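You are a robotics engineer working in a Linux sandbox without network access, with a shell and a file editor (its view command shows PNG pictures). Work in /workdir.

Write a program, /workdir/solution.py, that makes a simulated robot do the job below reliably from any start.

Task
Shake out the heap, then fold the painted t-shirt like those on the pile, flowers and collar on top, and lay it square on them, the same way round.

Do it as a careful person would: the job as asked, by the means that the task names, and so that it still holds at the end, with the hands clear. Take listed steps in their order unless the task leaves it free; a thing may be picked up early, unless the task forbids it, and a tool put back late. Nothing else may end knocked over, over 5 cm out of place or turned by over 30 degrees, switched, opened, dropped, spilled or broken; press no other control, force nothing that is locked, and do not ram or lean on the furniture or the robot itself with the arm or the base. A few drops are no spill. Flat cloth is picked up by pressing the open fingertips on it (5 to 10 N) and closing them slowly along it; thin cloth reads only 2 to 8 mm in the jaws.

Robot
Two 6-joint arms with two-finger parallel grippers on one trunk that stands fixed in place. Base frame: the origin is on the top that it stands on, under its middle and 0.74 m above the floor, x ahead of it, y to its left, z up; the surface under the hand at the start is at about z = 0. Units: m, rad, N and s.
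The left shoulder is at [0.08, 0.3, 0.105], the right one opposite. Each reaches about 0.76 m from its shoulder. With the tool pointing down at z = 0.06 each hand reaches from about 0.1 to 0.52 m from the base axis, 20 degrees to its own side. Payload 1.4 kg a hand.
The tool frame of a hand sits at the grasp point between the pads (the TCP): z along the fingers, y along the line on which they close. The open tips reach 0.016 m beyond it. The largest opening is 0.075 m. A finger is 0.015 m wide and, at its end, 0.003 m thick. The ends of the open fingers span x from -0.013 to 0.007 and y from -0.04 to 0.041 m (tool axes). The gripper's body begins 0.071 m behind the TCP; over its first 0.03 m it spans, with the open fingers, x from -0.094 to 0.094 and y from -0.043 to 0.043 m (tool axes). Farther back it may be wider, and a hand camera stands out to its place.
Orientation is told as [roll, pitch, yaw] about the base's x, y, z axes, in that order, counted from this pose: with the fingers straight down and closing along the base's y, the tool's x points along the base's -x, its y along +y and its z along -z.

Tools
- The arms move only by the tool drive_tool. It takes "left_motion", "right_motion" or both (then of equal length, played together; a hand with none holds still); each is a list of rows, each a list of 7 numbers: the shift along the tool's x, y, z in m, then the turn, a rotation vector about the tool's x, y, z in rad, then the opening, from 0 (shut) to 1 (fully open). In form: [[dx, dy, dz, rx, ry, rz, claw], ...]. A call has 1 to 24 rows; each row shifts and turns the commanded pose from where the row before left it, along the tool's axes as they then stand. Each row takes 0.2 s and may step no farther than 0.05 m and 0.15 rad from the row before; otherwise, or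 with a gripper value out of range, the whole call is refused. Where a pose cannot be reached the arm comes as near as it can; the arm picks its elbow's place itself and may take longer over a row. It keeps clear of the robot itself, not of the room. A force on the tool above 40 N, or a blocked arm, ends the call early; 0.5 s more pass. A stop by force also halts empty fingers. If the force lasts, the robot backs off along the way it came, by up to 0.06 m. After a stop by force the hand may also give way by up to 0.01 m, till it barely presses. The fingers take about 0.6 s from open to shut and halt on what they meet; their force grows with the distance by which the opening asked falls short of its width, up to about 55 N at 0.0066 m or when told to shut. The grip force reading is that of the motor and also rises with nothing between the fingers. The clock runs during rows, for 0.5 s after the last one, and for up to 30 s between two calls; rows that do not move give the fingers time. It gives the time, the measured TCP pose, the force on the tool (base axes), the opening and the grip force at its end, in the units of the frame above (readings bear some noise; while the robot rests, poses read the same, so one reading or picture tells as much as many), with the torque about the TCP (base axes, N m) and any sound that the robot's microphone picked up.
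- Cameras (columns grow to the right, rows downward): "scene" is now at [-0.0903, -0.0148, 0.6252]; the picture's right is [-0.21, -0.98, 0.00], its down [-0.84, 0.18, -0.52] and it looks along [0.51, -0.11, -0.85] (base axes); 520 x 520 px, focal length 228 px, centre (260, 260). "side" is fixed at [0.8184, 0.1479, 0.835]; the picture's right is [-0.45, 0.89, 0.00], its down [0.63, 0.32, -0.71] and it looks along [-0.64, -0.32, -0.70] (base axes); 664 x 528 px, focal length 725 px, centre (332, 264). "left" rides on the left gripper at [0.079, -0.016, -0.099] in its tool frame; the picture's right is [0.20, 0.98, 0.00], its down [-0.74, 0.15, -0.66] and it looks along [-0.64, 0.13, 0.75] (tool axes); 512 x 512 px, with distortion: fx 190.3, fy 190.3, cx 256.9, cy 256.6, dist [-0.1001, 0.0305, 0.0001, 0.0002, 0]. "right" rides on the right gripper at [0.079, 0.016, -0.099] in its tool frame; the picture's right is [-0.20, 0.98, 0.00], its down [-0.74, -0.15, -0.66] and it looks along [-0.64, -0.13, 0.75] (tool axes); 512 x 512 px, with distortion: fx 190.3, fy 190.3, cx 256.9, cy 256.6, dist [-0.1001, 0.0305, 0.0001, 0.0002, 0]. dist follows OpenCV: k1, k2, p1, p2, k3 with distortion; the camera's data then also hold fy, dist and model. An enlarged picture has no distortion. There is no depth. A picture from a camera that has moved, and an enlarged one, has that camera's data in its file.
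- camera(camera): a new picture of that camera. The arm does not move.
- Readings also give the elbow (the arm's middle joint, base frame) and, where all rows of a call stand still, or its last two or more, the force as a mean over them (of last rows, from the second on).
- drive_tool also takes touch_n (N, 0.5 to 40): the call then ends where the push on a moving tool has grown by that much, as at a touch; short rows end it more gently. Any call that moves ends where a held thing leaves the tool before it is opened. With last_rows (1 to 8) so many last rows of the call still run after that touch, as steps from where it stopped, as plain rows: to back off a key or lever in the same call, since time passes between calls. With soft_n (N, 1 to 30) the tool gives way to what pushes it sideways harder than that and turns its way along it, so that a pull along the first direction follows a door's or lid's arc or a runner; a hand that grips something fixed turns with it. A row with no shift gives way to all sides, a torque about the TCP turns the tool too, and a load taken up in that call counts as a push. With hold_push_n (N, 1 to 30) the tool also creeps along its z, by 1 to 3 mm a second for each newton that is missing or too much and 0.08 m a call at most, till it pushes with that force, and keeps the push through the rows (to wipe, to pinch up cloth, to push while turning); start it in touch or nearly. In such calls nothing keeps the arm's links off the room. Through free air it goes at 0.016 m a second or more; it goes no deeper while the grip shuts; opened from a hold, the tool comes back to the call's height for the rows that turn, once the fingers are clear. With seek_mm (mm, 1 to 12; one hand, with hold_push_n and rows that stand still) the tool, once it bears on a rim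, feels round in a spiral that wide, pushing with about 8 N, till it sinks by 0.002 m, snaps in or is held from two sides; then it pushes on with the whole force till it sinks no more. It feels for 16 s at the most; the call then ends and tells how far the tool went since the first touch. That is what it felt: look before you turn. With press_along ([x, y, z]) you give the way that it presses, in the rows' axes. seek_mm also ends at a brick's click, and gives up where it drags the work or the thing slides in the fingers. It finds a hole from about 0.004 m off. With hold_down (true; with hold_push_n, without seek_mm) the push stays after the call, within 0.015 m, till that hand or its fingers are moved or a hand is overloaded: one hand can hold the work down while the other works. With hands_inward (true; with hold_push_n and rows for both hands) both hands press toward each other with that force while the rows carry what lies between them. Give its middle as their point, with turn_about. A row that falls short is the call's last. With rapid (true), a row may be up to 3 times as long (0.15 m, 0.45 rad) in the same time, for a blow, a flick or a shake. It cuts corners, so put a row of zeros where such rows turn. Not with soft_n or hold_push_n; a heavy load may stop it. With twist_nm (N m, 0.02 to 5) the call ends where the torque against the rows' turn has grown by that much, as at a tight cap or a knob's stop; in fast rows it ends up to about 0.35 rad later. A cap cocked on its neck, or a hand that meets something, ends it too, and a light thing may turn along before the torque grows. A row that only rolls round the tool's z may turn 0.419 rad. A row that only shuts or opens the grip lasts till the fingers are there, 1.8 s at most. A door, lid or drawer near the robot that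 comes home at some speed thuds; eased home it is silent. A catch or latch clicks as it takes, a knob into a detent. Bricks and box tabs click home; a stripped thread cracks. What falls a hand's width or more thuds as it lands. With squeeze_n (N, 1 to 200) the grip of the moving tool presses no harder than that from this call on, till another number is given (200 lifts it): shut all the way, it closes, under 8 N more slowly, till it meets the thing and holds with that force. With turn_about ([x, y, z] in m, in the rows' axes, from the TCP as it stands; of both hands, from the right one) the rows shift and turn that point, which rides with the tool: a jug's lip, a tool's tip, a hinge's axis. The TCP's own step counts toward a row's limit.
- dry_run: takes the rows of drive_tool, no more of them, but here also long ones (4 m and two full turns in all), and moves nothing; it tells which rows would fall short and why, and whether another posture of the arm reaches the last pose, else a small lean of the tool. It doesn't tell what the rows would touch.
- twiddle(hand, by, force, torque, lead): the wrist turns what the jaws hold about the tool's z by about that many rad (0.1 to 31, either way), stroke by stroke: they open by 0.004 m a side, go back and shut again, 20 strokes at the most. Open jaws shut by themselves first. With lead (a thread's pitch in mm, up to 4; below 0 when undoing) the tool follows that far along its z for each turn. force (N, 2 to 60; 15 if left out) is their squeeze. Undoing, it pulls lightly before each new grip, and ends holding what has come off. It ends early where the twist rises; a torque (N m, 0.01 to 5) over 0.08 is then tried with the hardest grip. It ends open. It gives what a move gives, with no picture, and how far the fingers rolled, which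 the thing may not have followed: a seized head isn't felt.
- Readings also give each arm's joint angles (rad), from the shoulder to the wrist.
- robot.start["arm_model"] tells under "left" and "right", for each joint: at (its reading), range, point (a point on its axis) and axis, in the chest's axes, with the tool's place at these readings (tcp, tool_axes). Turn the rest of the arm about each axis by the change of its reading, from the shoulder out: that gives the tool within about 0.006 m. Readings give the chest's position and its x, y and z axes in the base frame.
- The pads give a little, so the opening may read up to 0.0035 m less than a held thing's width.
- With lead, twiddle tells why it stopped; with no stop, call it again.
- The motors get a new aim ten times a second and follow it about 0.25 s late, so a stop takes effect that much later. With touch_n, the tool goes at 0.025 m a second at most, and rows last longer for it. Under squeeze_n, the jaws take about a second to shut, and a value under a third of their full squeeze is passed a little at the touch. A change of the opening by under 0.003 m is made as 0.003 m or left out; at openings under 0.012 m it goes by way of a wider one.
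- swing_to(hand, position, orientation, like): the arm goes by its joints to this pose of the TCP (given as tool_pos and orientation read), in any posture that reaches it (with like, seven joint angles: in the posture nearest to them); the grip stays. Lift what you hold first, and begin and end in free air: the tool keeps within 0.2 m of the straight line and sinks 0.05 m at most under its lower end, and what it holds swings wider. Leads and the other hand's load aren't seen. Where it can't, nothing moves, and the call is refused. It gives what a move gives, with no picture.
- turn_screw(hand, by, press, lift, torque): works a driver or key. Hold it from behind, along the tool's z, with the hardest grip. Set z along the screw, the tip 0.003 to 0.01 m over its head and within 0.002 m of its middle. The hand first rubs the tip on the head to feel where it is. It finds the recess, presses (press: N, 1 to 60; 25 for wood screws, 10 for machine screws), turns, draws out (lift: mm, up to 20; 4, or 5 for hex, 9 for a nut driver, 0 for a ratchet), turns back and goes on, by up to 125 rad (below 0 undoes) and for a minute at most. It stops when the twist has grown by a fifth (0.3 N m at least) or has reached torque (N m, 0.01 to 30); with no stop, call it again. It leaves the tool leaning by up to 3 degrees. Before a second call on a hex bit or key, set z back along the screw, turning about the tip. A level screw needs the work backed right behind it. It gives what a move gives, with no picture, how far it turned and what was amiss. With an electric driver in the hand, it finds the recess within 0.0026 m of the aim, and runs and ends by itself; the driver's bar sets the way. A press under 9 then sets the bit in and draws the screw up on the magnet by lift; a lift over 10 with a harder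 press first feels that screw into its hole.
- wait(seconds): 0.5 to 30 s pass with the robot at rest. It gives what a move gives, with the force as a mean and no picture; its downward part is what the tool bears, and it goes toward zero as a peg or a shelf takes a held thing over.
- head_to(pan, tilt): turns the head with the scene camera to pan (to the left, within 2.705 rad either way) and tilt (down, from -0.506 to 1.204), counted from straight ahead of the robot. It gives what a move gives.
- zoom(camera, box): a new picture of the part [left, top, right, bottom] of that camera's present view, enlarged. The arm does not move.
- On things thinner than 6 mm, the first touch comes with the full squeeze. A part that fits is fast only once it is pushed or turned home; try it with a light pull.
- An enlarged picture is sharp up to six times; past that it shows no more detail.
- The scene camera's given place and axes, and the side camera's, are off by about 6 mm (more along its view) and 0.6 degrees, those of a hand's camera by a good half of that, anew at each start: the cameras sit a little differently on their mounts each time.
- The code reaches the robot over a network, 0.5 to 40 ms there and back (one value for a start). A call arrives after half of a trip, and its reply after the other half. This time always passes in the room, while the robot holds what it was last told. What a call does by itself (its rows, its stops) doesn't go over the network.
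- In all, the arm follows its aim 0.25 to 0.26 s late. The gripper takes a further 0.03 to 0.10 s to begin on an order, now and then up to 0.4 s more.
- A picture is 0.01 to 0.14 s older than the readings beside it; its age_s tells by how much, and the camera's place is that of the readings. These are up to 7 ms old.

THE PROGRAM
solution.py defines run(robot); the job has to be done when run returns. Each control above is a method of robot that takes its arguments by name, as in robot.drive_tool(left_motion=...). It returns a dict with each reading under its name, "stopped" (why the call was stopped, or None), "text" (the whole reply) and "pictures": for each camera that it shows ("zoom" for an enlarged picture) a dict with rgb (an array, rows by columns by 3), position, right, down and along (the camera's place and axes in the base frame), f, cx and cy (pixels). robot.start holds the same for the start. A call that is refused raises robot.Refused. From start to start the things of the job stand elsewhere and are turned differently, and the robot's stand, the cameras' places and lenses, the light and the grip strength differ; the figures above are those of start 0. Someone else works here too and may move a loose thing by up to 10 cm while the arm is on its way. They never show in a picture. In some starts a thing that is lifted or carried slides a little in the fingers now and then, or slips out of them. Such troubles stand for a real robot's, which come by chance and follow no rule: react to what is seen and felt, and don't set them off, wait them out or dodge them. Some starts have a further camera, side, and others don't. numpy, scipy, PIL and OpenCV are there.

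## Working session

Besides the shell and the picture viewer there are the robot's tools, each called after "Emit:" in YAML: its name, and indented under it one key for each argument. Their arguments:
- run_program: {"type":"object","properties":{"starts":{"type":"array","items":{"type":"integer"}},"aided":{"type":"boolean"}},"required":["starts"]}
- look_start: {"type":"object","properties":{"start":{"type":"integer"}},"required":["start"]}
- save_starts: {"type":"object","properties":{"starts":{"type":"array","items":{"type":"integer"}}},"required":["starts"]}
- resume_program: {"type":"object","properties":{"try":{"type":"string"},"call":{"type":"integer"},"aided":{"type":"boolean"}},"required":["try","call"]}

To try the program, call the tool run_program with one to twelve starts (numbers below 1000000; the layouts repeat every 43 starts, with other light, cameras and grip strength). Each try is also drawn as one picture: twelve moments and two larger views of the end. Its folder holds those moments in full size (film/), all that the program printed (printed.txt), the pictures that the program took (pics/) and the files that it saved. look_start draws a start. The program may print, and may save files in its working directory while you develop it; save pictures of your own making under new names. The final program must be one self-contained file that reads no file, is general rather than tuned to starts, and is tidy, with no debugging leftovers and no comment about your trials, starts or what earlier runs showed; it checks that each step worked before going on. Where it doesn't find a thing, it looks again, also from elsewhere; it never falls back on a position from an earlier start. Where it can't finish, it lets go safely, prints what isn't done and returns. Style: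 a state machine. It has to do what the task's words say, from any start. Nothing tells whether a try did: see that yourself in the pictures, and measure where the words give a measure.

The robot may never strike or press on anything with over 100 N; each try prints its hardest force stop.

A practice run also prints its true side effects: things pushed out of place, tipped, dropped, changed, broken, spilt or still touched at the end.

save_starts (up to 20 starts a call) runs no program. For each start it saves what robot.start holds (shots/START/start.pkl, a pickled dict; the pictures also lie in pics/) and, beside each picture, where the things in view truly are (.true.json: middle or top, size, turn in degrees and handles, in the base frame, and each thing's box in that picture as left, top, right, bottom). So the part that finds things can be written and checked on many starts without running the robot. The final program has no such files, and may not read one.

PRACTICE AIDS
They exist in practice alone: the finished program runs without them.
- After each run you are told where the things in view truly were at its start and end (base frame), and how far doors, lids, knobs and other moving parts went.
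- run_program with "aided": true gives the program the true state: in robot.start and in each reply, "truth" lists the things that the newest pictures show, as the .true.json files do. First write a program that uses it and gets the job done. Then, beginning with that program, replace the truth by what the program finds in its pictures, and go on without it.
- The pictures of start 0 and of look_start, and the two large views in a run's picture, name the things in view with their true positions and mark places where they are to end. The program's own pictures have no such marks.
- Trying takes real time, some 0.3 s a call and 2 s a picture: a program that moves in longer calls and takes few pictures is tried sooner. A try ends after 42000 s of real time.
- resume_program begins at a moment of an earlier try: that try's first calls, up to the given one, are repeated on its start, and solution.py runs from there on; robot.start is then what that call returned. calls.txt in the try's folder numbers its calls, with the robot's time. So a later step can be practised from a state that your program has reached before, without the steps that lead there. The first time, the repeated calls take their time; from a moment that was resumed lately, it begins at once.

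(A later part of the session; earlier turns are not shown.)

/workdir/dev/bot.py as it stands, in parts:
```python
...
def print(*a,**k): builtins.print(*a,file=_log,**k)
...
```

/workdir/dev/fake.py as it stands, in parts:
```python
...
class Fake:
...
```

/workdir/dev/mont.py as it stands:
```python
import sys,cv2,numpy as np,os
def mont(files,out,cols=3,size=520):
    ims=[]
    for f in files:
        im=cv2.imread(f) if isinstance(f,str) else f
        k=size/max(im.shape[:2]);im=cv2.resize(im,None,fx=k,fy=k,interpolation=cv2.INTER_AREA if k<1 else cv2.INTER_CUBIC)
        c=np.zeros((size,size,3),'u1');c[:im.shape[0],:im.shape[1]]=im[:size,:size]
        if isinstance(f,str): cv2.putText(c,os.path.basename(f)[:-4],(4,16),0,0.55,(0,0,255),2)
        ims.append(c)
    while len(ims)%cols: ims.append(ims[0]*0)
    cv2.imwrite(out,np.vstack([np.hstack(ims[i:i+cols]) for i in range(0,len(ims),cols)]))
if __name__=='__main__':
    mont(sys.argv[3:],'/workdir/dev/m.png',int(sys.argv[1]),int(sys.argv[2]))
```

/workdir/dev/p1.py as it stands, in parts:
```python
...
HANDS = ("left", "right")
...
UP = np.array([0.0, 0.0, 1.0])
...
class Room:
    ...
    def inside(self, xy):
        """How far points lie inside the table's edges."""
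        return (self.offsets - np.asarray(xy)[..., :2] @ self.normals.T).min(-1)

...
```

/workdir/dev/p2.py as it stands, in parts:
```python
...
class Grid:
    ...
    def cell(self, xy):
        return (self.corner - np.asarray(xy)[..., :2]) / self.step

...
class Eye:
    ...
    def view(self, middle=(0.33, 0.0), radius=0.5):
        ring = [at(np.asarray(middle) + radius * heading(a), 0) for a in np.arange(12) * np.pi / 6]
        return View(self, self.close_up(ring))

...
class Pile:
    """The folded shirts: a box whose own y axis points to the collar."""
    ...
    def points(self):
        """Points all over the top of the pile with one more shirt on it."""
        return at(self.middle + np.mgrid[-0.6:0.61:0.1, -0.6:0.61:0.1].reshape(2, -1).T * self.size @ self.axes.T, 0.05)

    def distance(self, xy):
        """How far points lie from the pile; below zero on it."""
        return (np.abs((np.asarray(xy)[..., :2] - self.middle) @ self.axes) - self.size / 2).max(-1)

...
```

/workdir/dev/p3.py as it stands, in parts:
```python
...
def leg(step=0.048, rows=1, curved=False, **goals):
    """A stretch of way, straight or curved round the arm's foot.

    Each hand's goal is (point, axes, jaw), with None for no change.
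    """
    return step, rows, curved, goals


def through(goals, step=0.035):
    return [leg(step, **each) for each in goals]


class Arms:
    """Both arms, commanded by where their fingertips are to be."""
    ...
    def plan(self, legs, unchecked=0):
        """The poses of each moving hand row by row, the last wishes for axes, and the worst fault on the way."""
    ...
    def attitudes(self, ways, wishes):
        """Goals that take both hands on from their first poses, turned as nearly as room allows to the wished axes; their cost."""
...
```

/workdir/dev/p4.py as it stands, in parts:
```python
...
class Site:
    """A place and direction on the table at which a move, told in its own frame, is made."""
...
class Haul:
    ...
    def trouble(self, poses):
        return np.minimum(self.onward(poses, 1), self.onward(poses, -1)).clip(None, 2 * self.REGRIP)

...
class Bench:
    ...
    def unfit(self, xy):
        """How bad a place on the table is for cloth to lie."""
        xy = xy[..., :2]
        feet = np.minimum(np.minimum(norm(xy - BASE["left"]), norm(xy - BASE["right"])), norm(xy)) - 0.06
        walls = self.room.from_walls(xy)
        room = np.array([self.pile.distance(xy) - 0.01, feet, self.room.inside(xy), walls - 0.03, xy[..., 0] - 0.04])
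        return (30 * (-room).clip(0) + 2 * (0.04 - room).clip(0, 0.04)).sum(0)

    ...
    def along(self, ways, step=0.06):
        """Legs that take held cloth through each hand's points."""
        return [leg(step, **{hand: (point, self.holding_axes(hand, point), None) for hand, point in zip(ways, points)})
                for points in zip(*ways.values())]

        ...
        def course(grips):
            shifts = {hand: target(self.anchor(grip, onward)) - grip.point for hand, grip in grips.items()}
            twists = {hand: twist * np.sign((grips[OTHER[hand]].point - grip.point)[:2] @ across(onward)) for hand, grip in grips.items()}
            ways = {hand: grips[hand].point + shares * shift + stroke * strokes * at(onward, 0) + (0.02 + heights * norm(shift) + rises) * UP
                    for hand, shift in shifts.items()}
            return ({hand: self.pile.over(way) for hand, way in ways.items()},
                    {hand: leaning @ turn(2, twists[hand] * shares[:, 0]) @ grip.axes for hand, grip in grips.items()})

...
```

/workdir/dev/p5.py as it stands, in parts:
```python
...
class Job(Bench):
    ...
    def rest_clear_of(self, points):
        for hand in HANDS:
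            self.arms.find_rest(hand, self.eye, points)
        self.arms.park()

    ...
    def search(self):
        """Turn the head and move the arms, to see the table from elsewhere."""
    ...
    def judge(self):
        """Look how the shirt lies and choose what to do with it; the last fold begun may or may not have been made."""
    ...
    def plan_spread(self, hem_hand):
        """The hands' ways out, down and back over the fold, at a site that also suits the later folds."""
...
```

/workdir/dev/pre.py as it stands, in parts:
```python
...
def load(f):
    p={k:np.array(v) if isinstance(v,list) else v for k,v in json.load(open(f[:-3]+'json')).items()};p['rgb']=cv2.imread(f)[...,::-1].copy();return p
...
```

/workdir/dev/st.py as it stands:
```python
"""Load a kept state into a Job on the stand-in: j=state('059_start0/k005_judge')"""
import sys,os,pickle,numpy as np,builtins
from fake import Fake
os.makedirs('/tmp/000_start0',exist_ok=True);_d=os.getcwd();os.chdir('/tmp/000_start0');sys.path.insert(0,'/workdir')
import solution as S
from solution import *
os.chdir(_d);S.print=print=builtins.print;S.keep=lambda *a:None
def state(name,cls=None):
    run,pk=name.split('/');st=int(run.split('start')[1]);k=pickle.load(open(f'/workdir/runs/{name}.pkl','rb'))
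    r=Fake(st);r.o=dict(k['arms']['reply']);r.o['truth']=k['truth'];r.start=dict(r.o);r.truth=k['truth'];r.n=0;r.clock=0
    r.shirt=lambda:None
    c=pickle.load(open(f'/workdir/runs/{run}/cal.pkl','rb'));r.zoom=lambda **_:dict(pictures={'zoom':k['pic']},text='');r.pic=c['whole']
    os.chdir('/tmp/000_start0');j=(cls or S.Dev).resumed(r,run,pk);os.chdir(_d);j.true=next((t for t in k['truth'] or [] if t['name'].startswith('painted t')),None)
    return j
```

```bash
cd /workdir/dev; cat p2.py
```

```text
# ------------------------------------------------------------------ vision

class Grid:
    """A view from straight above: rows run against x, columns against y."""

    def __init__(self, x_range, y_range, step):
        self.step = step
        self.corner = np.array([x_range[1], y_range[1]])
        rows, cols = np.mgrid[:round((x_range[1] - x_range[0]) / step), :round((y_range[1] - y_range[0]) / step)]
        self.xy = self.corner - step * np.stack([rows, cols], -1)
        self.shape = rows.shape

    def cell(self, xy):
        return (self.corner - np.asarray(xy)[..., :2]) / self.step

    def sample(self, image, xy):
        cell = np.moveaxis(self.cell(xy), -1, 0)
        flat = ndimage.map_coordinates(image.astype(np.float32, copy=False), cell.reshape(2, -1), order=1, mode="nearest")
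        return flat.reshape(cell.shape[1:])

    def fill(self, polygon):
        mask = np.zeros(self.shape, np.uint8)
        cv2.fillPoly(mask, [np.round(self.cell(polygon)[:, ::-1] * 16).astype(np.int32)], 1, shift=4)
        return mask > 0

    def depth(self, mask):
        """Signed distance to the mask's rim, positive inside."""
        inner, outer = (cv2.distanceTransform(m.astype(np.uint8), cv2.DIST_L2, 5) for m in (mask, ~mask))
        return np.where(mask, inner - 0.5, 0.5 - outer).clip(-1e3, 1e3) * np.float32(self.step)

    def outline(self, mask):
        """The largest outer contour, counterclockwise from above."""
        contours = cv2.findContours(mask.astype(np.uint8), cv2.RETR_EXTERNAL, cv2.CHAIN_APPROX_NONE)[0]
        return self.corner - self.step * max(contours, key=cv2.contourArea)[:, 0, ::-1]

    def area(self, mask):
        return mask.sum() * self.step ** 2


def camera_axes(picture):
    return np.array([picture["right"], picture["down"], picture["along"]]).T


def project(picture, points, error=np.zeros(6)):
    """Pixels of points; error is the turn and shift of the camera on its mount, in its own axes."""
    rays = ((points - picture["position"]) @ camera_axes(picture) - error[3:]) @ Rotation.from_rotvec(error[:3]).as_matrix()
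    return rays[..., :2] / rays[..., 2:].clip(1e-3) * picture["f"] + [picture["cx"], picture["cy"]]


def top_view(picture, grid, z=0.0, error=np.zeros(6)):
    """The picture laid on a level plane, and where on that plane it shows anything."""
    pixels = project(picture, np.dstack([grid.xy, np.full(grid.shape, z)]), error).astype(np.float32)
    height, width = picture["rgb"].shape[:2]
    seen = ((pixels > 0) & (pixels < [width - 1, height - 1])).all(-1)
    return cv2.remap(picture["rgb"], pixels, None, cv2.INTER_LINEAR, borderMode=cv2.BORDER_REPLICATE), seen


def hues(rgb, blur=1.0):
    """Blueness and greenness, which shade does not change."""
    red, green, blue = np.moveaxis(np.log(cv2.GaussianBlur(rgb.astype(np.float32), (0, 0), blur) + 8), -1, 0)
    return blue - red, green - (blue + red) / 2


def blobs(mask, least):
    """The connected parts of at least so many cells, the largest first."""
    _, labels, stats, _ = cv2.connectedComponentsWithStats(mask.astype(np.uint8))
    order = 1 + np.argsort(-stats[1:, cv2.CC_STAT_AREA])
    return [labels == i for i in order if stats[i, cv2.CC_STAT_AREA] >= least]


def morph(mask, operation, radius):
    kernel = cv2.getStructuringElement(cv2.MORPH_ELLIPSE, (2 * radius + 1, 2 * radius + 1))
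    return cv2.morphologyEx(mask.astype(np.uint8), operation, kernel) > 0


def find_table(pictures):
    """The room around the table, and the blueness of the table top in this light; the later pictures count first."""
    grid = Grid((-0.8, 1.2), (-1.0, 1.0), 0.006)
    rgb, seen = top_view(pictures[0], grid)
    for picture in pictures[1:]:
        more, shown = top_view(picture, grid)
        rgb[shown], seen = more[shown], seen | shown
    blue, green = hues(rgb, 1.5)
    x, y = np.moveaxis(grid.xy, -1, 0)
    near = seen & (np.abs(x - 0.08) < 0.1) & (np.abs(y) < 0.18) & (blue < np.median(blue[seen]) + 0.15)
    near &= rgb[..., 1] > 0.7 * np.median(rgb[..., 1][near])
    table_blue = np.median(blue[near])
    blue, green = blue - table_blue, green - np.median(green[near])
    lit = seen & (rgb[..., 1] > 0.6 * np.median(rgb[..., 1][near])) & (blue < 0.12)
    votes = np.where((blue > -0.09) & (green > -0.028), 1.0, -1.0)[lit][::3]
    points = grid.xy[lit][::3]

    def rectangle(angle):
        normals = np.array([heading(angle + k * np.pi / 2) for k in range(4)])
        spans, offsets, steps = points @ normals.T, np.full(4, 0.3), np.arange(0, 1.2, 0.005)
        for k in list(range(4)) * 2:
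            within = (np.delete(spans - offsets, k, 1) < 0).all(1)
            gain = np.cumsum(np.histogram(spans[within, k], steps, weights=votes[within])[0])
            offsets[k] = steps[1 + np.argmax(gain)]
        return votes[(spans < offsets).all(1)].sum(), angle, normals, offsets

    rough = max(map(rectangle, np.radians(np.arange(0, 90, 5))), key=lambda r: r[0])[1]
    normals, offsets = max(map(rectangle, rough + np.radians(np.arange(-3, 3.1, 0.5))), key=lambda r: r[0])[2:]
    beyond = grid.xy @ normals.T - offsets
    walled = np.zeros(4, bool)
    for k in range(4):
        strip = (beyond[..., k] > 0.02) & (beyond[..., k] < 0.1) & (np.delete(beyond, k, -1) < 0).all(-1)
        walled[k] = (blue[strip & seen] < -0.1).sum() <= 0.15 * (strip & seen).sum()
    return Room(normals, offsets, walled), table_blue


def find_fingertip(picture, tip, pointing):
    """The pixel where the shut fingers end, as a sharp dark wedge near the given point; None if unclear."""
    expected = project(picture, tip)
    way = unit(expected - project(picture, tip - 0.05 * pointing))
    millimetre = np.array([way, across(way)]) * 0.001 * picture["f"] / norm(tip - picture["position"])
    pixels = expected + np.moveaxis(np.mgrid[-50:50:0.5, -50:50:0.5], 0, -1) @ millimetre
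    light = np.log(cv2.GaussianBlur(picture["rgb"].max(2).astype(np.float32), (0, 0), 1.5) + 8)
    light = cv2.remap(light, pixels.astype(np.float32), None, cv2.INTER_LINEAR, borderMode=cv2.BORDER_REPLICATE)

    def beside(ahead, aside):
        return light[44 + 2 * ahead:156 + 2 * ahead, 44 + 2 * aside:156 + 2 * aside]

    inside = np.max([beside(-1, 0), beside(-3, -1), beside(-3, 1), beside(-6, 0), beside(-12, 0), beside(-20, 0)], 0)
    ahead = np.min([beside(2, 0), beside(2, -4), beside(2, 4), beside(6, 0)], 0)
    flanks = np.min([beside(-2, -10), beside(-2, 10), beside(-7, -14), beside(-7, 14)], 0)
    contrast = np.minimum(ahead, flanks + 0.1) - inside
    if contrast.max() < 0.22:
        return None
    row, col = 44 + np.array(np.unravel_index(contrast.argmax(), contrast.shape))
    slope = np.gradient(light[row - 8:row - 3].mean(0))
    edges = col - 24 + np.argmin(slope[col - 24:col]), col + np.argmax(slope[col:col + 24])
    return pixels[row, sum(edges) // 2] if 8 < edges[1] - edges[0] < 30 else None


class Eye:
    """The scene camera, which looks at the table through enlarged pictures."""
    GRID = Grid((-0.16, 0.86), (-0.62, 0.62), 0.002)

    def __init__(self, robot):
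        self.robot = robot
        self.error = np.zeros(6)
        self.room, self.table_blue = find_table([self.face(pan) for pan in (-1.6, 1.6, 0.0)])

    @property
    def place(self):
        return self.whole["position"] + camera_axes(self.whole) @ self.error[3:]

    def face(self, pan=0.0, tilt=0.98):
        self.robot.head_to(pan=float(pan), tilt=tilt)
        self.whole = self.robot.camera(camera="scene")["pictures"]["scene"]
        return self.whole

    def close_up(self, points):
        """An enlarged picture that holds all the points."""
        pixels = project(self.whole, np.asarray(points), self.error)
        size = np.array(self.whole["rgb"].shape[1::-1])
        half = np.minimum(np.ptp(pixels, axis=0).max() / 2 + 2, size / 2)
        middle = np.clip((pixels.min(0) + pixels.max(0)) / 2, half, size - half)
        box = [float(v) for v in (*(middle - half), *(middle + half))]
        return self.robot.zoom(camera="scene", box=box)["pictures"]["zoom"]

    def uncovered(self, points, balls, radii):
        """By what angle points stand clear of the balls in the picture."""
        rays, rims = points - self.whole["position"], balls - self.whole["position"]
        cosines = (rays / norm(rays)[..., None]) @ (rims / norm(rims)[:, None]).T
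        return (np.arccos(cosines.clip(-1, 1)) - radii / norm(rims)).min(-1)

    def view(self, middle=(0.33, 0.0), radius=0.5):
        ring = [at(np.asarray(middle) + radius * heading(a), 0) for a in np.arange(12) * np.pi / 6]
        return View(self, self.close_up(ring))

    def sees_flowers(self, points):
        """Whether there is yellow paint about the points."""
        picture = self.close_up(points)
        columns, rows = project(picture, points, self.error).T
        blue, green = (ndimage.map_coordinates(hue, [rows, columns], order=1) for hue in hues(picture["rgb"]))
        blue -= self.table_blue
        return np.mean((blue < -0.25) & (green > 0.08)) > 0.01 and np.mean(blue > 0.47) > 0.3

    def onto_table(self, points):
        """Where raised points seem to lie on the table."""
        return (self.place + (points - self.place) * self.place[2] / (self.place[2] - points[..., 2:]))[..., :2]

    def at_height(self, xy, z):
        """Where things at a height are that seem to lie on the table at xy."""
        return self.place[:2] + (xy - self.place[:2]) * (1 - z / self.place[2])


class View:
    """One picture laid on the table, split into cloth and painted flowers."""

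    def __init__(self, eye, picture):
        self.grid, self.picture = eye.GRID, picture
        self.rgb, self.seen = top_view(picture, self.grid, 0.0, eye.error)
        blue, green = hues(self.rgb, 0.7)
        blue -= eye.table_blue
        cloth = morph(self.seen & (blue > 0.47), cv2.MORPH_OPEN, 1)
        self.yellow = self.seen & (blue < -0.25) & (green > 0.08) & morph(cloth, cv2.MORPH_DILATE, 6)
        self.cloth = ndimage.binary_fill_holes(morph(cloth | self.yellow, cv2.MORPH_CLOSE, 2))


class Pile:
    """The folded shirts: a box whose own y axis points to the collar."""
    HEIGHT = 0.042

    def __init__(self, eye, view):
        self.eye = eye
        fits = []
        for part in blobs(view.cloth, 5000):
            flowers = eye.at_height(view.grid.xy[part & view.yellow], self.HEIGHT)
            if len(flowers) > 100:
                fits.append((*self.fit(view.grid, part), flowers))
        if not fits or min(fit[0] for fit in fits) > 0.007:
            raise Setback("the pile is not to be seen")
        _, (x, y, angle, width, length), flowers = min(fits, key=lambda fit: fit[0])
        if width > length:
            angle, width, length = angle + np.pi / 2, length, width
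        self.angle = angle + np.pi * ((flowers.mean(0) - [x, y]) @ across(heading(angle)) > 0)
        self.middle, self.size = [x, y] + 0.004 * self.axes[:, 1], np.array([width + 0.008, length + 0.018])
        self.flowers, self.covered = (flowers[::len(flowers) // 80] - self.middle) @ self.axes, False

    @property
    def axes(self):
        return turn(2, self.angle)[:2, :2]

    def shadow(self, x, y, angle, width, length, heights=(0.025, 0.038)):
        """Where the box's eight corners seem to lie on the table."""
        corners = np.array([[1, 1], [-1, 1], [-1, -1], [1, -1]]) * [width / 2, length / 2] @ turn(2, angle)[:2, :2].T + [x, y]
        return np.vstack([self.eye.onto_table(at(corners, z)) for z in heights])

    def fit(self, grid, part):
        rim = grid.outline(part)[::3]
        (x, y), (width, length), degrees = cv2.minAreaRect(self.eye.at_height(rim, self.HEIGHT / 2).astype(np.float32))

        def misfit(box):
            ways = np.array([heading(box[2] + k * np.pi / 2) for k in range(4)])
            return (rim @ ways.T - (self.shadow(*box) @ ways.T).max(0)).max(1)

        box = least_squares(misfit, [x, y, np.radians(degrees), width, length], loss="cauchy", f_scale=0.002, max_nfev=25).x
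        return np.abs(misfit(box)).mean(), box

    def follow(self, view):
        """Find the pile again by its flowers, in case it has been moved, and note whether they are covered."""
        yellow = cv2.GaussianBlur(view.yellow.astype(np.float32), (0, 0), 1.0)

        def shown(poses):
            flowers = poses[:, None, :2] + spun(self.flowers, poses[:, 2:])
            return view.grid.sample(yellow, self.eye.onto_table(at(flowers, self.HEIGHT))).mean(1)

        pose = np.r_[self.middle, self.angle]
        searches = [np.mgrid[-0.009:0.01:0.0015, -0.009:0.01:0.0015, -0.1:0.11:0.025]]
        if shown(pose[None])[0] < 0.55 and view.cloth[self.mask(view.grid, -0.015)].mean() < 0.98:
            searches.insert(0, np.mgrid[-0.128:0.13:0.008, -0.128:0.13:0.008, -0.6:0.61:0.15])
        for steps in searches:
            poses = pose + steps.reshape(3, -1).T
            shares = shown(poses)
            pose = poses[shares.argmax()]
        if shares.max() > 0.6:
            self.middle, self.angle = pose[:2], pose[2]
        self.covered = shares.max() < 0.3

    def mask(self, grid, margin=0.007):
        points = self.shadow(*self.middle, self.angle, *(self.size + 2 * margin), (0.0, 0.036))
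        return grid.fill(cv2.convexHull(points.astype(np.float32))[:, 0])

    def points(self):
        """Points all over the top of the pile with one more shirt on it."""
        return at(self.middle + np.mgrid[-0.6:0.61:0.1, -0.6:0.61:0.1].reshape(2, -1).T * self.size @ self.axes.T, 0.05)

    def distance(self, xy):
        """How far points lie from the pile; below zero on it."""
        return (np.abs((np.asarray(xy)[..., :2] - self.middle) @ self.axes) - self.size / 2).max(-1)

    def over(self, points):
        """The points, raised where fingertips would else run into the pile."""
        return at(points, np.maximum(points[..., 2], np.interp(self.distance(points), [0.025, 0.05], [self.HEIGHT + 0.023, 0])))

    def clearance(self, points):
        """How far points are from the pile with one more shirt on it."""
        return np.hypot(self.distance(points).clip(0), (points[..., 2] - self.HEIGHT - 0.025).clip(0))


class Gauge:
    """Measures cloth on the pile by matching pictures from three places of the head; the bare pile sets their errors."""
    GRID = Grid((-0.18, 0.18), (-0.18, 0.18), 0.00125)

    def __init__(self, eye, pile):
        self.eye, self.pile = eye, pile
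        self.pan = bearing(pile.middle - [-0.16, 0.0])
        usual = eye.view(pile.middle, 0.2).picture
        pictures, cells, _ = self.pictures()
        top = (np.abs(self.GRID.xy) < [0.075, 0.095]).all(-1)
        self.errors = []
        for picture in pictures:
            def misfit(turns, blur):
                error = eye.error + np.r_[0.01 * (turns - 1), 0, 0, 0]
                return self.texture(self.light(picture, cells, error) - self.light(usual, cells, eye.error), blur)[top]

            turns = np.ones(3)
            for blur in (8, 4, 2):
                turns = least_squares(misfit, turns, diff_step=0.03, max_nfev=8, args=(blur,)).x
            self.errors.append(eye.error + np.r_[0.01 * (turns - 1), 0, 0, 0])

    def pictures(self):
        """The three pictures, the grid's cells on top of the pile, and where the first picture is taken from."""
        pile, pictures, places = self.pile, [], []
        for pan, tilt in ((0.0, 0.25), (-0.8, 0.9), (0.8, 0.9)):
            self.eye.face(self.pan + pan, tilt)
            pictures.append(self.eye.close_up(at(pile.middle + 0.19 * heading(np.arange(8) * np.pi / 4), pile.HEIGHT)))
            places.append(self.eye.place)
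        self.eye.face()
        return pictures, at(pile.middle + self.GRID.xy @ pile.axes.T, pile.HEIGHT), places[0]

    @staticmethod
    def colours(picture, points, error):
        return cv2.remap(picture["rgb"], project(picture, points, error).astype(np.float32), None, cv2.INTER_LINEAR, borderMode=cv2.BORDER_REPLICATE)

    def light(self, *view):
        return np.log(self.colours(*view).sum(2, dtype=np.float32) + 24)

    @staticmethod
    def texture(light, blur):
        return cv2.GaussianBlur(light, (0, 0), blur) - cv2.GaussianBlur(light, (0, 0), 4 * blur)

    def measure(self):
        """Points of the cloth on the pile or sticking out from it, in the pile's frame, and which of them are yellow.

        The far flank cannot be seen, and is taken to fill half of the space hidden behind the top.
        """
        pictures, cells, place = self.pictures()

        def raised(z):
            return place + (cells - place) * (place[2] - z) / (place[2] - self.pile.HEIGHT)

        heights, matches = np.arange(0, 0.125, 0.0025), []
        for z in heights:
            textures = [self.texture(self.light(picture, raised(z), error), 0.8) for picture, error in zip(pictures, self.errors)]
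            a, b, c = (each / np.sqrt(cv2.GaussianBlur(each ** 2, (0, 0), 2) + 1e-5) for each in textures)
            matches.append(cv2.GaussianBlur(a * b + b * c + c * a, (0, 0), 3))
        points = raised(ndimage.median_filter(heights[np.argmax(matches, 0)], 5)[..., None])
        blue, green = hues(self.colours(pictures[0], cells, self.errors[0]), 0.7)
        blue -= self.eye.table_blue
        cloth = ndimage.binary_fill_holes(morph(blue > 0.47, cv2.MORPH_OPEN, 1))
        cloth &= (points[..., 2] > self.pile.HEIGHT + 0.005) | (self.pile.distance(points) > 0.012)
        cloth &= (np.max(matches, 0) > 1.0) | (self.pile.distance(points) < 0)
        sunk = [raised(points[..., 2:] - share * (points[..., 2:] - self.pile.HEIGHT).clip(0))[cloth] for share in (0, 0.15, 0.3, 0.45)]
        points, yellow = np.vstack(sunk), ((blue < -0.25) & (green > 0.08))[cloth]
        return at((points[:, :2] - self.pile.middle) @ self.pile.axes, points[:, 2]), np.pad(yellow, (0, 3 * len(yellow)))


class Verdict:
    """The cloth on the pile as the gauge has measured it: what keeps it from being neat, and where it can be taken."""
    GRID = Grid((-0.25, 0.25), (-0.25, 0.25), 0.0025)
    SIDES = heading(np.arange(4) * np.pi / 2)

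    def __init__(self, pile, points, yellow):
        grid = self.GRID
        cells = tuple(np.round(grid.cell(points)).astype(int).clip(0, grid.shape[0] - 1).T)
        mask = np.zeros(grid.shape, bool)
        mask[cells] = True
        parts = blobs(morph(morph(mask, cv2.MORPH_CLOSE, 2), cv2.MORPH_OPEN, 3), 1200)
        if not parts:
            raise Setback("the shirt is not on the pile")
        self.pile, self.rim, own = pile, grid.outline(parts[0]), parts[0][cells]
        self.points, flowers = points[own], points[own & yellow, :2]
        reaches = self.rim @ self.SIDES.T
        outer = (reaches - np.percentile(reaches, 90, axis=0)).argmax(1)
        edges = np.array([np.median(reaches[outer == k, k]) for k in range(4)])
        self.offsets = edges - np.tile(pile.size, 2) / 2
        self.bulges = reaches.max(0) - edges
        self.fill = grid.area(parts[0]) / np.prod(edges[:2] + edges[2:])
        self.top = np.percentile(self.points[:, 2], 98)
        self.flowers = np.abs(flowers.mean(0) - pile.flowers.mean(0)).max() if len(flowers) > 300 else np.inf
        self.measures = {"its edges are not on those of the pile": np.abs(self.offsets).max() / 0.02,
                         "it is not of the pile's size": np.abs(self.offsets[:2] + self.offsets[2:]).max() / 0.022,
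                         "a part of it sticks out": (self.bulges / [0.017, 0.022, 0.017, 0.017]).max(),
                         "it is not square": (1 - self.fill) / 0.1,
                         "it is not smooth": (self.top - pile.HEIGHT) / 0.055,
                         "its flowers do not show as on the pile": self.flowers / 0.065}

    def flaws(self, leeway):
        return [flaw for flaw, measure in self.measures.items() if not measure <= leeway]

    def holds(self):
        """Points on the cloth near its corners, with the way inward at each."""
        middle, pile = self.points[:, :2].mean(0), self.pile
        for way in heading(np.pi / 4 + np.arange(8) * np.pi / 4):
            tip = self.rim[(self.rim @ way).argmax()]
            inward = unit(middle - tip)
            point = tip + 0.035 * inward
            xy = pile.middle + pile.axes @ point
            if not -0.015 < pile.distance(xy) < 0.025:
                yield at(xy, (pile.HEIGHT + 0.004) * (pile.distance(xy) < 0)), pile.axes @ inward


class Lie:
    """How the shirt lies: its flat pattern, placed on the table and folded over along one line at most.

    The pattern's x runs across the shirt and its y from the hem up to the collar.
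    """
    SPOTS = {"nape": (0.0, -0.015), "neck": (0.054, 0.0), "shoulder": (0.145, -0.032), "cuff": (0.25, -0.1),
             "undercuff": (0.2, -0.185), "armpit": (0.16, -0.165), "hem": (0.16, -0.43)}
    INWARD = {"shoulder": (-0.44, -0.9), "cuff": (-0.96, -0.27), "hem": (-0.71, 0.71)}
    OUTLINE = np.array([*SPOTS.values(), *[(-x, y) for x, y in SPOTS.values()][:0:-1]])
    GRID = Grid((-0.5, 0.5), (-0.7, 0.3), 0.004)
    DEPTH = GRID.depth(GRID.fill(OUTLINE)) - 0.002
    RIM = GRID.outline(DEPTH > 0)[::6]

    def __init__(self, sight):
        grid, rim, corners = sight.grid, sight.rim, sight.corners
        self.rim = sight.edge[np.linspace(0, len(sight.edge) - 1, 90).astype(int)]
        self.grid, self.depth = grid, grid.depth(sight.mask | sight.hidden)
        hull = cv2.approxPolyDP(cv2.convexHull(rim.astype(np.float32)), 0.008, True)[:, 0]
        edges = np.roll(hull, -1, 0) - hull
        lines = [(bearing(-across(e)), (rim @ unit(-across(e))).max() - 0.004) for e in edges[np.argsort(-norm(edges))[:4]]]
        guesses = []
        for point, inward, _ in corners[:6]:
            for i in (3, 4, 6, -3, -4, -6):
                before, tip, after = self.OUTLINE[[i - 1, i, i + 1]]
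                angle = bearing(inward) - bearing(unit(before - tip) + unit(after - tip))
                guesses += [(*(point - spun(tip, angle)), angle, *line) for line in [(0.0, 2.0), *lines]]
        fits = np.array(guesses or [(*rim[0], 0.0, 0.0, 2.0)])
        for count in (len(fits), len(fits), 60, 60, 20, 20, 20, 8, 8, 8, 8, 8):
            gaps = self.gaps(fits[:count, None] + 0.003 * np.eye(6, 5, -1))
            slopes = (gaps[:, 1:] - gaps[:, :1]) / 0.003
            weighted = slopes / (1 + (gaps[:, :1] / (0.03 if count > 20 else 0.008)) ** 2)
            fits = fits[:count] - np.linalg.solve(weighted @ slopes.swapaxes(1, 2) + np.diag([0.3, 0.3, 0.02, 0.02, 0.3]),
                                                  weighted @ gaps[:, 0, :, None])[..., 0]
            misfits = np.abs(self.gaps(fits)).clip(0, 0.04).mean(-1)
            fits = fits[np.argsort(misfits)]
        self.fit, self.misfit = fits[0], misfits.min()

    @staticmethod
    def beyond(fit, xy):
        """How far points of the table lie beyond the fold, and their mirror images."""
        normal = heading(fit[..., 3:4])
        over = (xy * normal).sum(-1) - fit[..., 4:5]
        return over, xy - 2 * over[..., None] * normal

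    @classmethod
    def placed(cls, fit, points):
        """Where points of the pattern lie on the table."""
        xy = spun(points, fit[..., 2:3]) + fit[..., None, :2]
        over, mirrored = cls.beyond(fit, xy)
        return np.where(over[..., None] > 0, mirrored, xy)

    @classmethod
    def within(cls, fit, xy):
        """How deep points of the table lie in the unfolded pattern."""
        return cls.GRID.sample(cls.DEPTH, spun(xy - fit[..., None, :2], -fit[..., 2:3]))

    def gaps(self, fit):
        """How far the seen outline is from the model's, and the model's rim outside the seen cloth."""
        over, mirrored = self.beyond(fit, self.rim)
        inside = np.minimum(np.maximum(self.within(fit, self.rim), self.within(fit, mirrored)), -over)
        return np.concatenate([inside, self.grid.sample(self.depth, self.placed(fit, self.RIM)).clip(None, 0)], -1)

    def unfolded(self, point):
        return spun(point, self.fit[2]) + self.fit[:2]

    def turned_over(self, point):
        return self.beyond(self.fit, self.unfolded(point)[None])[0][0] > 0

    def lies_free(self, point):
        """Whether a point of the pattern has no other layer over or under it."""
        over, mirrored = self.beyond(self.fit, self.unfolded(point)[None])
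        return abs(over[0]) < 0.05 or self.within(self.fit, mirrored)[0] < -0.012

    def side_fold(self):
        """The side (1 or -1) that is folded over about as far as on the pile, or None."""
        normal = heading(self.fit[3] - self.fit[2])
        offset = self.fit[4] - heading(self.fit[3]) @ self.fit[:2]
        if abs(normal[0]) < 0.9:
            return None
        places = (offset - normal[1] * np.array([0.0, -0.43])) / normal[0]
        return np.sign(places[0]) if np.abs(np.abs(places) - 0.092).max() < 0.03 else None
```

```bash
cd /workdir/dev; head -c 1500 ../runs/099_start37/calls.txt; echo; wc -l ../runs/099_start37/calls.txt; ls ../runs/099_start37/pics | grep png | sort -n | head -120 | tr '\n' ' '; ls ../shots | tr '\n' ' '
```

```text
1 2.0 s head_to
2 2.0 s camera
3 5.1 s head_to
4 5.2 s camera
5 7.3 s head_to
6 7.3 s camera
7 9.9 s zoom
8 10.9 s drive_tool
9 11.0 s zoom
10 11.1 s zoom
11 11.7 s zoom
12 13.5 s drive_tool
13 13.5 s zoom
14 15.7 s drive_tool
15 15.7 s zoom
16 17.9 s drive_tool
17 17.9 s zoom
18 19.9 s drive_tool
19 19.9 s zoom
20 21.7 s drive_tool
21 21.7 s zoom
22 23.6 s drive_tool
23 23.6 s zoom
24 25.2 s drive_tool
25 25.2 s zoom
26 27.2 s drive_tool
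27 27.2 s zoom
28 29.0 s drive_tool
29 29.0 s zoom
30 31.2 s drive_tool
31 31.2 s zoom
32 33.4 s drive_tool
33 33.4 s zoom
34 35.3 s drive_tool
35 35.3 s zoom
36 37.5 s drive_tool
37 37.5 s zoom
38 39.7 s drive_tool
39 41.6 s drive_tool
40 42.2 s zoom
41 44.2 s drive_tool
42 44.2 s zoom
43 46.4 s drive_tool
44 46.4 s zoom
45 48.8 s drive_tool
46 48.8 s zoom
47 51.0 s drive_tool
48 51.0 s zoom
49 53.0 s drive_tool
50 53.0 s zoom
51 55.0 s drive_tool
52 55.0 s zoom
53 56.8 s drive_tool
54 56.8 s zoom
55 58.7 s drive_tool
56 58.7 s zoom
57 60.7 s drive_tool
58 60.7 s zoom
59 62.7 s drive_tool
60 62.7 s zoom
61 65.2 s drive_tool
62 65.2 s zoom
63 67.5 s drive_tool
64 67.5 s zoom
65 69.9 s drive_tool
66 69.9 s zoom
67 71.8 s drive_tool
68 71.8 s zoom
69 73.8 s drive_tool
70 73.8 s zoom
71 76.0 s drive_tool
72 76.0 s zoom
73 78.2 s drive_tool
74 78.2 s zoom
75 80.2 s drive_tool
76 81.5 s drive_tool
77 82.6 s zoom
78 82.7 s zoom
79 84.3 s head_to
80 84.3 s camera
81 84.3 s zoom
82 85.9 s head_to
83 85.9 s camera
84 85.9 s zoom
85 88.0 s head_to
86 
761 ../runs/099_start37/calls.txt
000_left.png 000_right.png 000_scene.png 000_side.png 002_scene.png 004_scene.png 006_scene.png 007_zoom.png 009_zoom.png 010_zoom.png 011_zoom.png 014_zoom.png 016_zoom.png 018_zoom.png 021_zoom.png 023_zoom.png 025_zoom.png 028_zoom.png 030_zoom.png 032_zoom.png 035_zoom.png 037_zoom.png 039_zoom.png 042_zoom.png 045_zoom.png 048_zoom.png 050_zoom.png 052_zoom.png 055_zoom.png 057_zoom.png 059_zoom.png 062_zoom.png 064_zoom.png 066_zoom.png 069_zoom.png 071_zoom.png 073_zoom.png 076_zoom.png 078_zoom.png 080_zoom.png 083_zoom.png 085_zoom.png 089_zoom.png 090_zoom.png 092_scene.png 093_zoom.png 095_scene.png 096_zoom.png 098_scene.png 099_zoom.png 101_scene.png 102_zoom.png 113_zoom.png 131_zoom.png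 141_zoom.png 158_zoom.png 159_zoom.png 161_zoom.png 163_zoom.png 173_zoom.png 190_zoom.png 199_zoom.png 216_zoom.png 225_zoom.png 240_zoom.png 241_zoom.png 243_zoom.png 244_zoom.png 261_zoom.png 262_zoom.png 263_zoom.png 265_zoom.png 274_zoom.png 290_zoom.png 291_zoom.png 292_zoom.png 294_zoom.png 309_zoom.png 310_zoom.png 312_zoom.png 313_zoom.png 322_zoom.png 337_zoom.png 345_zoom.png 360_zoom.png 368_zoom.png 383_zoom.png 398_zoom.png 399_zoom.png 400_zoom.png 402_zoom.png 416_zoom.png 425_zoom.png 439_zoom.png 440_zoom.png 442_zoom.png 443_zoom.png 451_zoom.png 467_zoom.png 468_zoom.png 469_zoom.png 470_zoom.png 485_zoom.png 486_zoom.png 487_zoom.png 488_zoom.png 497_zoom.png 511_zoom.png 519_zoom.png 534_zoom.png 542_zoom.png 556_zoom.png 565_zoom.png 579_zoom.png 587_zoom.png 602_zoom.png 603_zoom.png 604_zoom.png 605_zoom.png 620_zoom.png 0 1 10 11 12 13 14 15 16 17 18 19 2 20 21 22 23 24 25 26 27 28 29 3 30 31 32 4 5 6 7 8 9 
```

Emit:
save_starts:
  starts: [33,34,35,36,37,38,39,40,41,42]

```text
shots/33: start.pkl, pics/000_scene.true.json, pics/000_right.true.json, pics/000_left.true.json, pics/000_side.true.json
shots/34: start.pkl, pics/000_scene.true.json, pics/000_right.true.json, pics/000_left.true.json, pics/000_side.true.json
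shots/35: start.pkl, pics/000_scene.true.json, pics/000_right.true.json, pics/000_left.true.json, pics/000_side.true.json
shots/36: start.pkl, pics/000_scene.true.json, pics/000_right.true.json, pics/000_left.true.json, pics/000_side.true.json
shots/37: start.pkl, pics/000_scene.true.json, pics/000_right.true.json, pics/000_left.true.json, pics/000_side.true.json
shots/38: start.pkl, pics/000_scene.true.json, pics/000_right.true.json, pics/000_left.true.json, pics/000_side.true.json
shots/39: start.pkl, pics/000_scene.true.json, pics/000_right.true.json, pics/000_left.true.json, pics/000_side.true.json
shots/40: start.pkl, pics/000_scene.true.json, pics/000_right.true.json, pics/000_left.true.json, pics/000_side.true.json
shots/41: start.pkl, pics/000_scene.true.json, pics/000_right.true.json, pics/000_left.true.json, pics/000_side.true.json
shots/42: start.pkl, pics/000_scene.true.json, pics/000_right.true.json, pics/000_left.true.json, pics/000_side.true.json
```

```bash
cd /workdir/dev; for s in $(seq 0 42); do echo -n "$s: "; ls -d ../runs/*_start$s 2>/dev/null | while read d; do [ -f $d/pics/006_scene.png ] && [ -f $d/pics/002_scene.png ] && echo -n "$(basename $d | cut -c1-3) "; done; echo; done; cat truth099.py | head -5; cat t78.py
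```

```text
0: 098 
1: 091 098 
2: 097 
3: 098 
4: 097 
5: 091 
6: 091 
7: 091 098 
8: 091 097 
9: 091 
10: 
11: 098 
12: 
13: 091 
14: 
15: 
16: 091 098 
17: 091 097 
18: 098 
19: 097 
20: 091 
21: 
22: 091 
23: 
24: 091 097 
25: 
26: 
27: 
28: 
29: 097 
30: 
31: 
32: 098 
33: 099 
34: 099 
35: 099 
36: 099 
37: 099 
38: 099 
39: 099 
40: 099 
41: 099 
42: 099 
# start: (top slab at start x,y,deg), (top slab at end), shirt middle, own corners, neck
T={33:((.565,.163,-167),(.588,.191,-165),(.573,.2),[[0.641,0.158],[0.587,0.132],[0.557,0.167],[0.643,0.154]],(.595,.092)),
34:((.56,-.178,112),(.562,-.179,113),(.56,-.167),[[0.537,-0.234],[0.509,-0.125],[0.499,-0.142],[0.52,-0.222]],(.44,-.205)),
35:((.552,.192,174),(.552,.192,174),(.553,.202),[[0.586,0.157],[0.533,0.164],[0.503,0.15],[0.625,0.139]],(.546,.074)),
36:((.502,.211,-169),(.503,.21,-169),(.505,.212),[[0.533,0.181],[0.464,0.15],[0.458,0.154],[0.588,0.125]],(.521,.093)),
"""lowest hand parts through fold_half and the park after it, in the strip's frame"""
from st import *
for n in sys.argv[1:]:
    j=state(n);j.state='x';pr=print;S.print=lambda *a,**k:None;Arms.play=S._play;f=j.judge();fr=j.box.frame;print('==',n,f.__name__)
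    cnt=[0]
    def play(s,ways,*a):
        cnt[0]+=1
        if cnt[0]>4:
          print(' call',cnt[0])
          for i in range(0,len(next(iter(ways.values()))),2 if cnt[0]==5 else 1):
            o=[]
            for h,w in ways.items():
                p,ax,_=w[i];b=forward(h,inverse(h,p,ax))[2];k=4+(b[4:-2,2]-BALLS[4:-2]).argmin()
                o+=[h[0],(1000*np.r_[fr.own(p),p[2]]).round().astype(int),'ball',k,(1000*np.r_[fr.own(b[k]),b[k,2]-BALLS[k]]).round().astype(int)]
            print('  ',*o)
        S._play(s,ways,*a)
    Arms.play=play;f();j.arms.park()
```

```bash
cd /workdir/dev; cat > cs.py <<'E'
"""A Job on the stand-in from the pictures of any run: j=cstate('099_start37',240)"""
from st import *
import glob,json,re,time
from pre import load
Arms.play=S._play;Arms.plan=S._plan;Arms.choose=S._best
def pics(run): return {int(f.split('/')[-1].split('_')[0]):f for f in glob.glob(f'/workdir/runs/{run}/pics/*.png') if 'scene' in f or 'zoom' in f}
def cstate(run,n=None,cls=None):
    st=int(run.split('start')[1])%43;r=Fake(st);P=pics(run);seq=[load(P[k]) for k in(2,4,6)]
    r.camera=lambda **k:dict(pictures={'scene':seq.pop(0) if len(seq)>1 else seq[0]},text='')
    j=(cls or Job)(r)
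    def show(n): r.zoom=lambda **_:dict(pictures={'zoom':load(P[n])},text='')
    j.show=show;ks=sorted(P);k=''.join('z' if 'zoom' in P[i] else 's' for i in ks);m=re.search('szszszs',k[4:]);first=ks[4+m.end()]
    show(first);j.pile=j.room.pile=Pile(j.eye,j.eye.view());j.rest_clear_of(j.pile.points());j.gauge=True;j.first=first;j.P=P
    if n: show(n)
    return j
E
cat > t80.py <<'E'
from cs import *
run=sys.argv[1]
j=cstate(run);print(j.pile.middle,np.degrees(j.pile.angle),j.room.walled,j.room.offsets,j.room.normals,j.room.hemmed_in)
t=time.time()
old=j.sites
def sites(*a):
    for s,c in old(*a):
        print(' site',s.origin,np.degrees(s.angle).round(),round(c,2),'along',round(j.arms.plan(j.along(s.ways(a[0])),1)[2],4));yield s,c
j.sites=sites
ways,site=j.plan_spread(j.hem_hand);print(site.origin,np.degrees(site.angle),time.time()-t)
for h in HANDS: print(h,ways[h])
for n in sys.argv[2:]:
    j.show(int(n));f=j.judge();print(n,f.__name__,j.lie.misfit)
    if f==j.spread:
        def bc(choices,course):
            for grips,cost in choices:
                if cost<min(choices[0][1]+5,14):
                    goals,more=j.arms.attitudes(*course(grips))
                    print('  cost',round(cost,2),'more',round(more,2),{h:g.point[:2] for h,g in grips.items()})
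                    lifted = leg(**{hand: (grip.point + 0.025 * UP, grip.axes, None) for hand, grip in grips.items()})
                    print('   faults',[round(j.arms.plan([lifted,*through(goals[:k+1])],k+1)[2],3) for k in range(len(goals))])
            raise Setback
        j.best_course=bc;j.sites=old
        with suppress(Setback): f()
E
python3 t80.py 099_start37 158 240 261 290
```

```text
[ 0.458 -0.17 ] 116.1320580219491 [False False  True  True] [0.385 0.74  0.455 0.71 ] [[ 0.713  0.701]
 [-0.701  0.713]
 [-0.713 -0.701]
 [ 0.701 -0.713]] {'left': np.False_, 'right': np.False_}
 site [ 0.225 -0.015] 15.0 33.64 along 0.0036
 site [ 0.225 -0.015] 15.0 33.64 along 0.0036
 site [ 0.21 -0.03] 10.0 34.63 along 0.0658
 site [ 0.225 -0.015] 15.0 33.64 along 0.0036
 site [ 0.24 -0.03] 20.0 34.94 along 0.0
[ 0.225 -0.015] 14.999999999999998 12.842376232147217
left [[0.294 0.193 0.455]
 [0.453 0.235 0.43 ]
 [0.433 0.231 0.35 ]
 [0.254 0.185 0.194]
 [0.149 0.154 0.107]
 [0.078 0.128 0.044]
 [0.108 0.133 0.049]
 [0.141 0.142 0.02 ]]
right [[ 0.396 -0.188  0.385]
 [ 0.506 -0.157  0.38 ]
 [ 0.492 -0.162  0.33 ]
 [ 0.348 -0.204  0.19 ]
 [ 0.246 -0.228  0.11 ]
 [ 0.172 -0.241  0.045]
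 [ 0.2   -0.23   0.05 ]
 [ 0.234 -0.221  0.02 ]]
158 spread 0.006347872639163653
240 spread 0.002128032263855847
  cost 0.23 more 3.1 {'left': array([0.358, 0.015]), 'right': array([ 0.269, -0.313])}
   faults [np.float64(0.0), np.float64(0.0), np.float64(0.0), np.float64(0.0), np.float64(0.0), np.float64(0.0), np.float64(0.0), np.float64(0.004), np.float64(0.004), np.float64(0.0)]
  cost 0.26 more 2.91 {'left': array([0.358, 0.015]), 'right': array([ 0.269, -0.313])}
   faults [np.float64(0.0), np.float64(0.0), np.float64(0.0), np.float64(0.0), np.float64(0.0), np.float64(0.0), np.float64(0.0), np.float64(0.004), np.float64(0.004), np.float64(0.0)]
  cost 0.37 more 3.16 {'left': array([0.358, 0.015]), 'right': array([ 0.269, -0.313])}
   faults [np.float64(0.0), np.float64(0.0), np.float64(0.0), np.float64(0.0), np.float64(0.0), np.float64(0.0), np.float64(0.0), np.float64(0.004), np.float64(0.004), np.float64(0.0)]
  cost 0.4 more 2.98 {'left': array([0.358, 0.015]), 'right': array([ 0.269, -0.313])}
   faults [np.float64(0.0), np.float64(0.0), np.float64(0.0), np.float64(0.0), np.float64(0.0), np.float64(0.0), np.float64(0.0), np.float64(0.004), np.float64(0.004), np.float64(0.0)]
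261 spread 0.0037047989410126984
  cost 0.21 more 3.25 {'left': array([0.342, 0.02 ]), 'right': array([ 0.246, -0.3  ])}
   faults [np.float64(0.0), np.float64(0.0), np.float64(0.0), np.float64(0.0), np.float64(0.0), np.float64(0.0), np.float64(0.0), np.float64(0.004), np.float64(0.004), np.float64(0.0)]
  cost 0.25 more 3.05 {'left': array([0.342, 0.02 ]), 'right': array([ 0.246, -0.3  ])}
   faults [np.float64(0.0), np.float64(0.0), np.float64(0.0), np.float64(0.0), np.float64(0.0), np.float64(0.0), np.float64(0.0), np.float64(0.004), np.float64(0.004), np.float64(0.0)]
  cost 0.39 more 3.09 {'left': array([0.342, 0.02 ]), 'right': array([ 0.246, -0.3  ])}
   faults [np.float64(0.0), np.float64(0.0), np.float64(0.0), np.float64(0.0), np.float64(0.0), np.float64(0.0), np.float64(0.0), np.float64(0.004), np.float64(0.004), np.float64(0.0)]
  cost 0.42 more 2.94 {'left': array([0.342, 0.02 ]), 'right': array([ 0.246, -0.3  ])}
   faults [np.float64(0.0), np.float64(0.0), np.float64(0.0), np.float64(0.0), np.float64(0.0), np.float64(0.0), np.float64(0.0), np.float64(0.004), np.float64(0.004), np.float64(0.0)]
290 spread 0.002661800940974687
  cost 0.17 more 3.08 {'left': array([ 0.37, -0.01]), 'right': array([ 0.277, -0.341])}
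   faults [np.float64(0.0), np.float64(0.0), np.float64(0.0), np.float64(0.0), np.float64(0.0), np.float64(0.0), np.float64(0.0), np.float64(0.004), np.float64(0.004), np.float64(0.0)]
  cost 0.21 more 3.07 {'left': array([ 0.37, -0.01]), 'right': array([ 0.277, -0.341])}
   faults [np.float64(0.0), np.float64(0.0), np.float64(0.0), np.float64(0.0), np.float64(0.0), np.float64(0.0), np.float64(0.0), np.float64(0.004), np.float64(0.004), np.float64(0.0)]
  cost 0.51 more 3.13 {'left': array([ 0.37, -0.01]), 'right': array([ 0.277, -0.341])}
   faults [np.float64(0.0), np.float64(0.0), np.float64(0.0), np.float64(0.0), np.float64(0.0), np.float64(0.0), np.float64(0.0), np.float64(0.004), np.float64(0.004), np.float64(0.0)]
  cost 0.55 more 3.15 {'left': array([ 0.37, -0.01]), 'right': array([ 0.277, -0.341])}
   faults [np.float64(0.0), np.float64(0.0), np.float64(0.0), np.float64(0.0), np.float64(0.0), np.float64(0.0), np.float64(0.0), np.float64(0.004), np.float64(0.004), np.float64(0.0)]
```

```bash
cd /workdir/dev; cat > t81.py <<'E'
"""spread sites of all layouts with pictures"""
from cs import *
from mont import mont
ims=[]
runs=sys.argv[1:]
for run in runs:
    try: j=cstate(run)
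    except Exception as e: print(run,e);continue
    got={}
    old=j.site
    def site(*a):
        got['a']=a;got['o']=old(*a);return got['o']
    j.site=site;ways,s=j.plan_spread(j.hem_hand);w,cloth,ang,later,trouble=got['a'];S1=Site(s.origin[None],s.angle[None])
    spots=[S1(p) for e in later.values() for p in e]
    cr=sum(150*(0.04-np.minimum(j.pile.distance(p),j.room.inside(p)+0.01)).clip(0) for p in spots)
    re_=lambda pts:sum(j.reach.cost(h,S1(np.array(e))).max(0) for h,e in pts.items())
    print(run,'pile',j.pile.middle,round(np.degrees(j.pile.angle)),'site',s.origin,np.degrees(s.angle).round(),'cost',round(got['o'][1],1),'reach',re_(w),'later',2.5*re_(later),'cramped',cr,'unfit',j.unfit(S1(np.array(cloth))).sum(0),'trouble',trouble(S1),flush=True)
    v=j.eye.view();im=v.rgb.copy();P=lambda c:tuple(j.grid.cell(c)[::-1].astype(int).tolist())
    for c in cloth: cv2.circle(im,P(s(c)),3,(255,0,0),-1)
    for c in spots: cv2.circle(im,P(c[0]),5,(0,255,0),1)
    im[np.abs(j.room.inside(j.grid.xy))<0.002]=(0,0,255);cv2.putText(im,run,(5,22),0,0.8,(255,255,255),2);ims.append(im[...,::-1])
mont(ims,'m.png',3,640)
E
python3 t81.py 099_start37 091_start20 099_start38 099_start41 099_start34 099_start42
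```

```text
099_start37 pile [ 0.458 -0.17 ] 116 site [ 0.225 -0.015] 15.0 cost 34.4 reach [1.379] later [1.036] cramped [18.474] unfit [5.343] trouble [7.373]
091_start20 pile [ 0.494 -0.157] 127 site [ 0.21  -0.015] 15.0 cost 28.7 reach [3.179] later [1.679] cramped [11.162] unfit [2.271] trouble [5.643]
099_start38 pile [ 0.58  -0.228] 133 site [0.255 0.   ] 15.0 cost 8.5 reach [0.081] later [0.945] cramped [0.] unfit [0.136] trouble [7.224]
099_start41 pile [ 0.645 -0.35 ] 142 site [ 0.225 -0.015] 15.0 cost 15.7 reach [1.379] later [1.036] cramped [4.662] unfit [0.871] trouble [6.991]
099_start34 pile [ 0.555 -0.172] 109 site [0.24 0.  ] 5.0 cost 12.2 reach [1.453] later [0.789] cramped [1.193] unfit [0.346] trouble [6.713]
099_start42 pile [ 0.55  -0.298] 102 site [ 0.24 -0.03] 20.0 cost 9.2 reach [0.398] later [1.263] cramped [0.] unfit [0.119] trouble [7.341]
```

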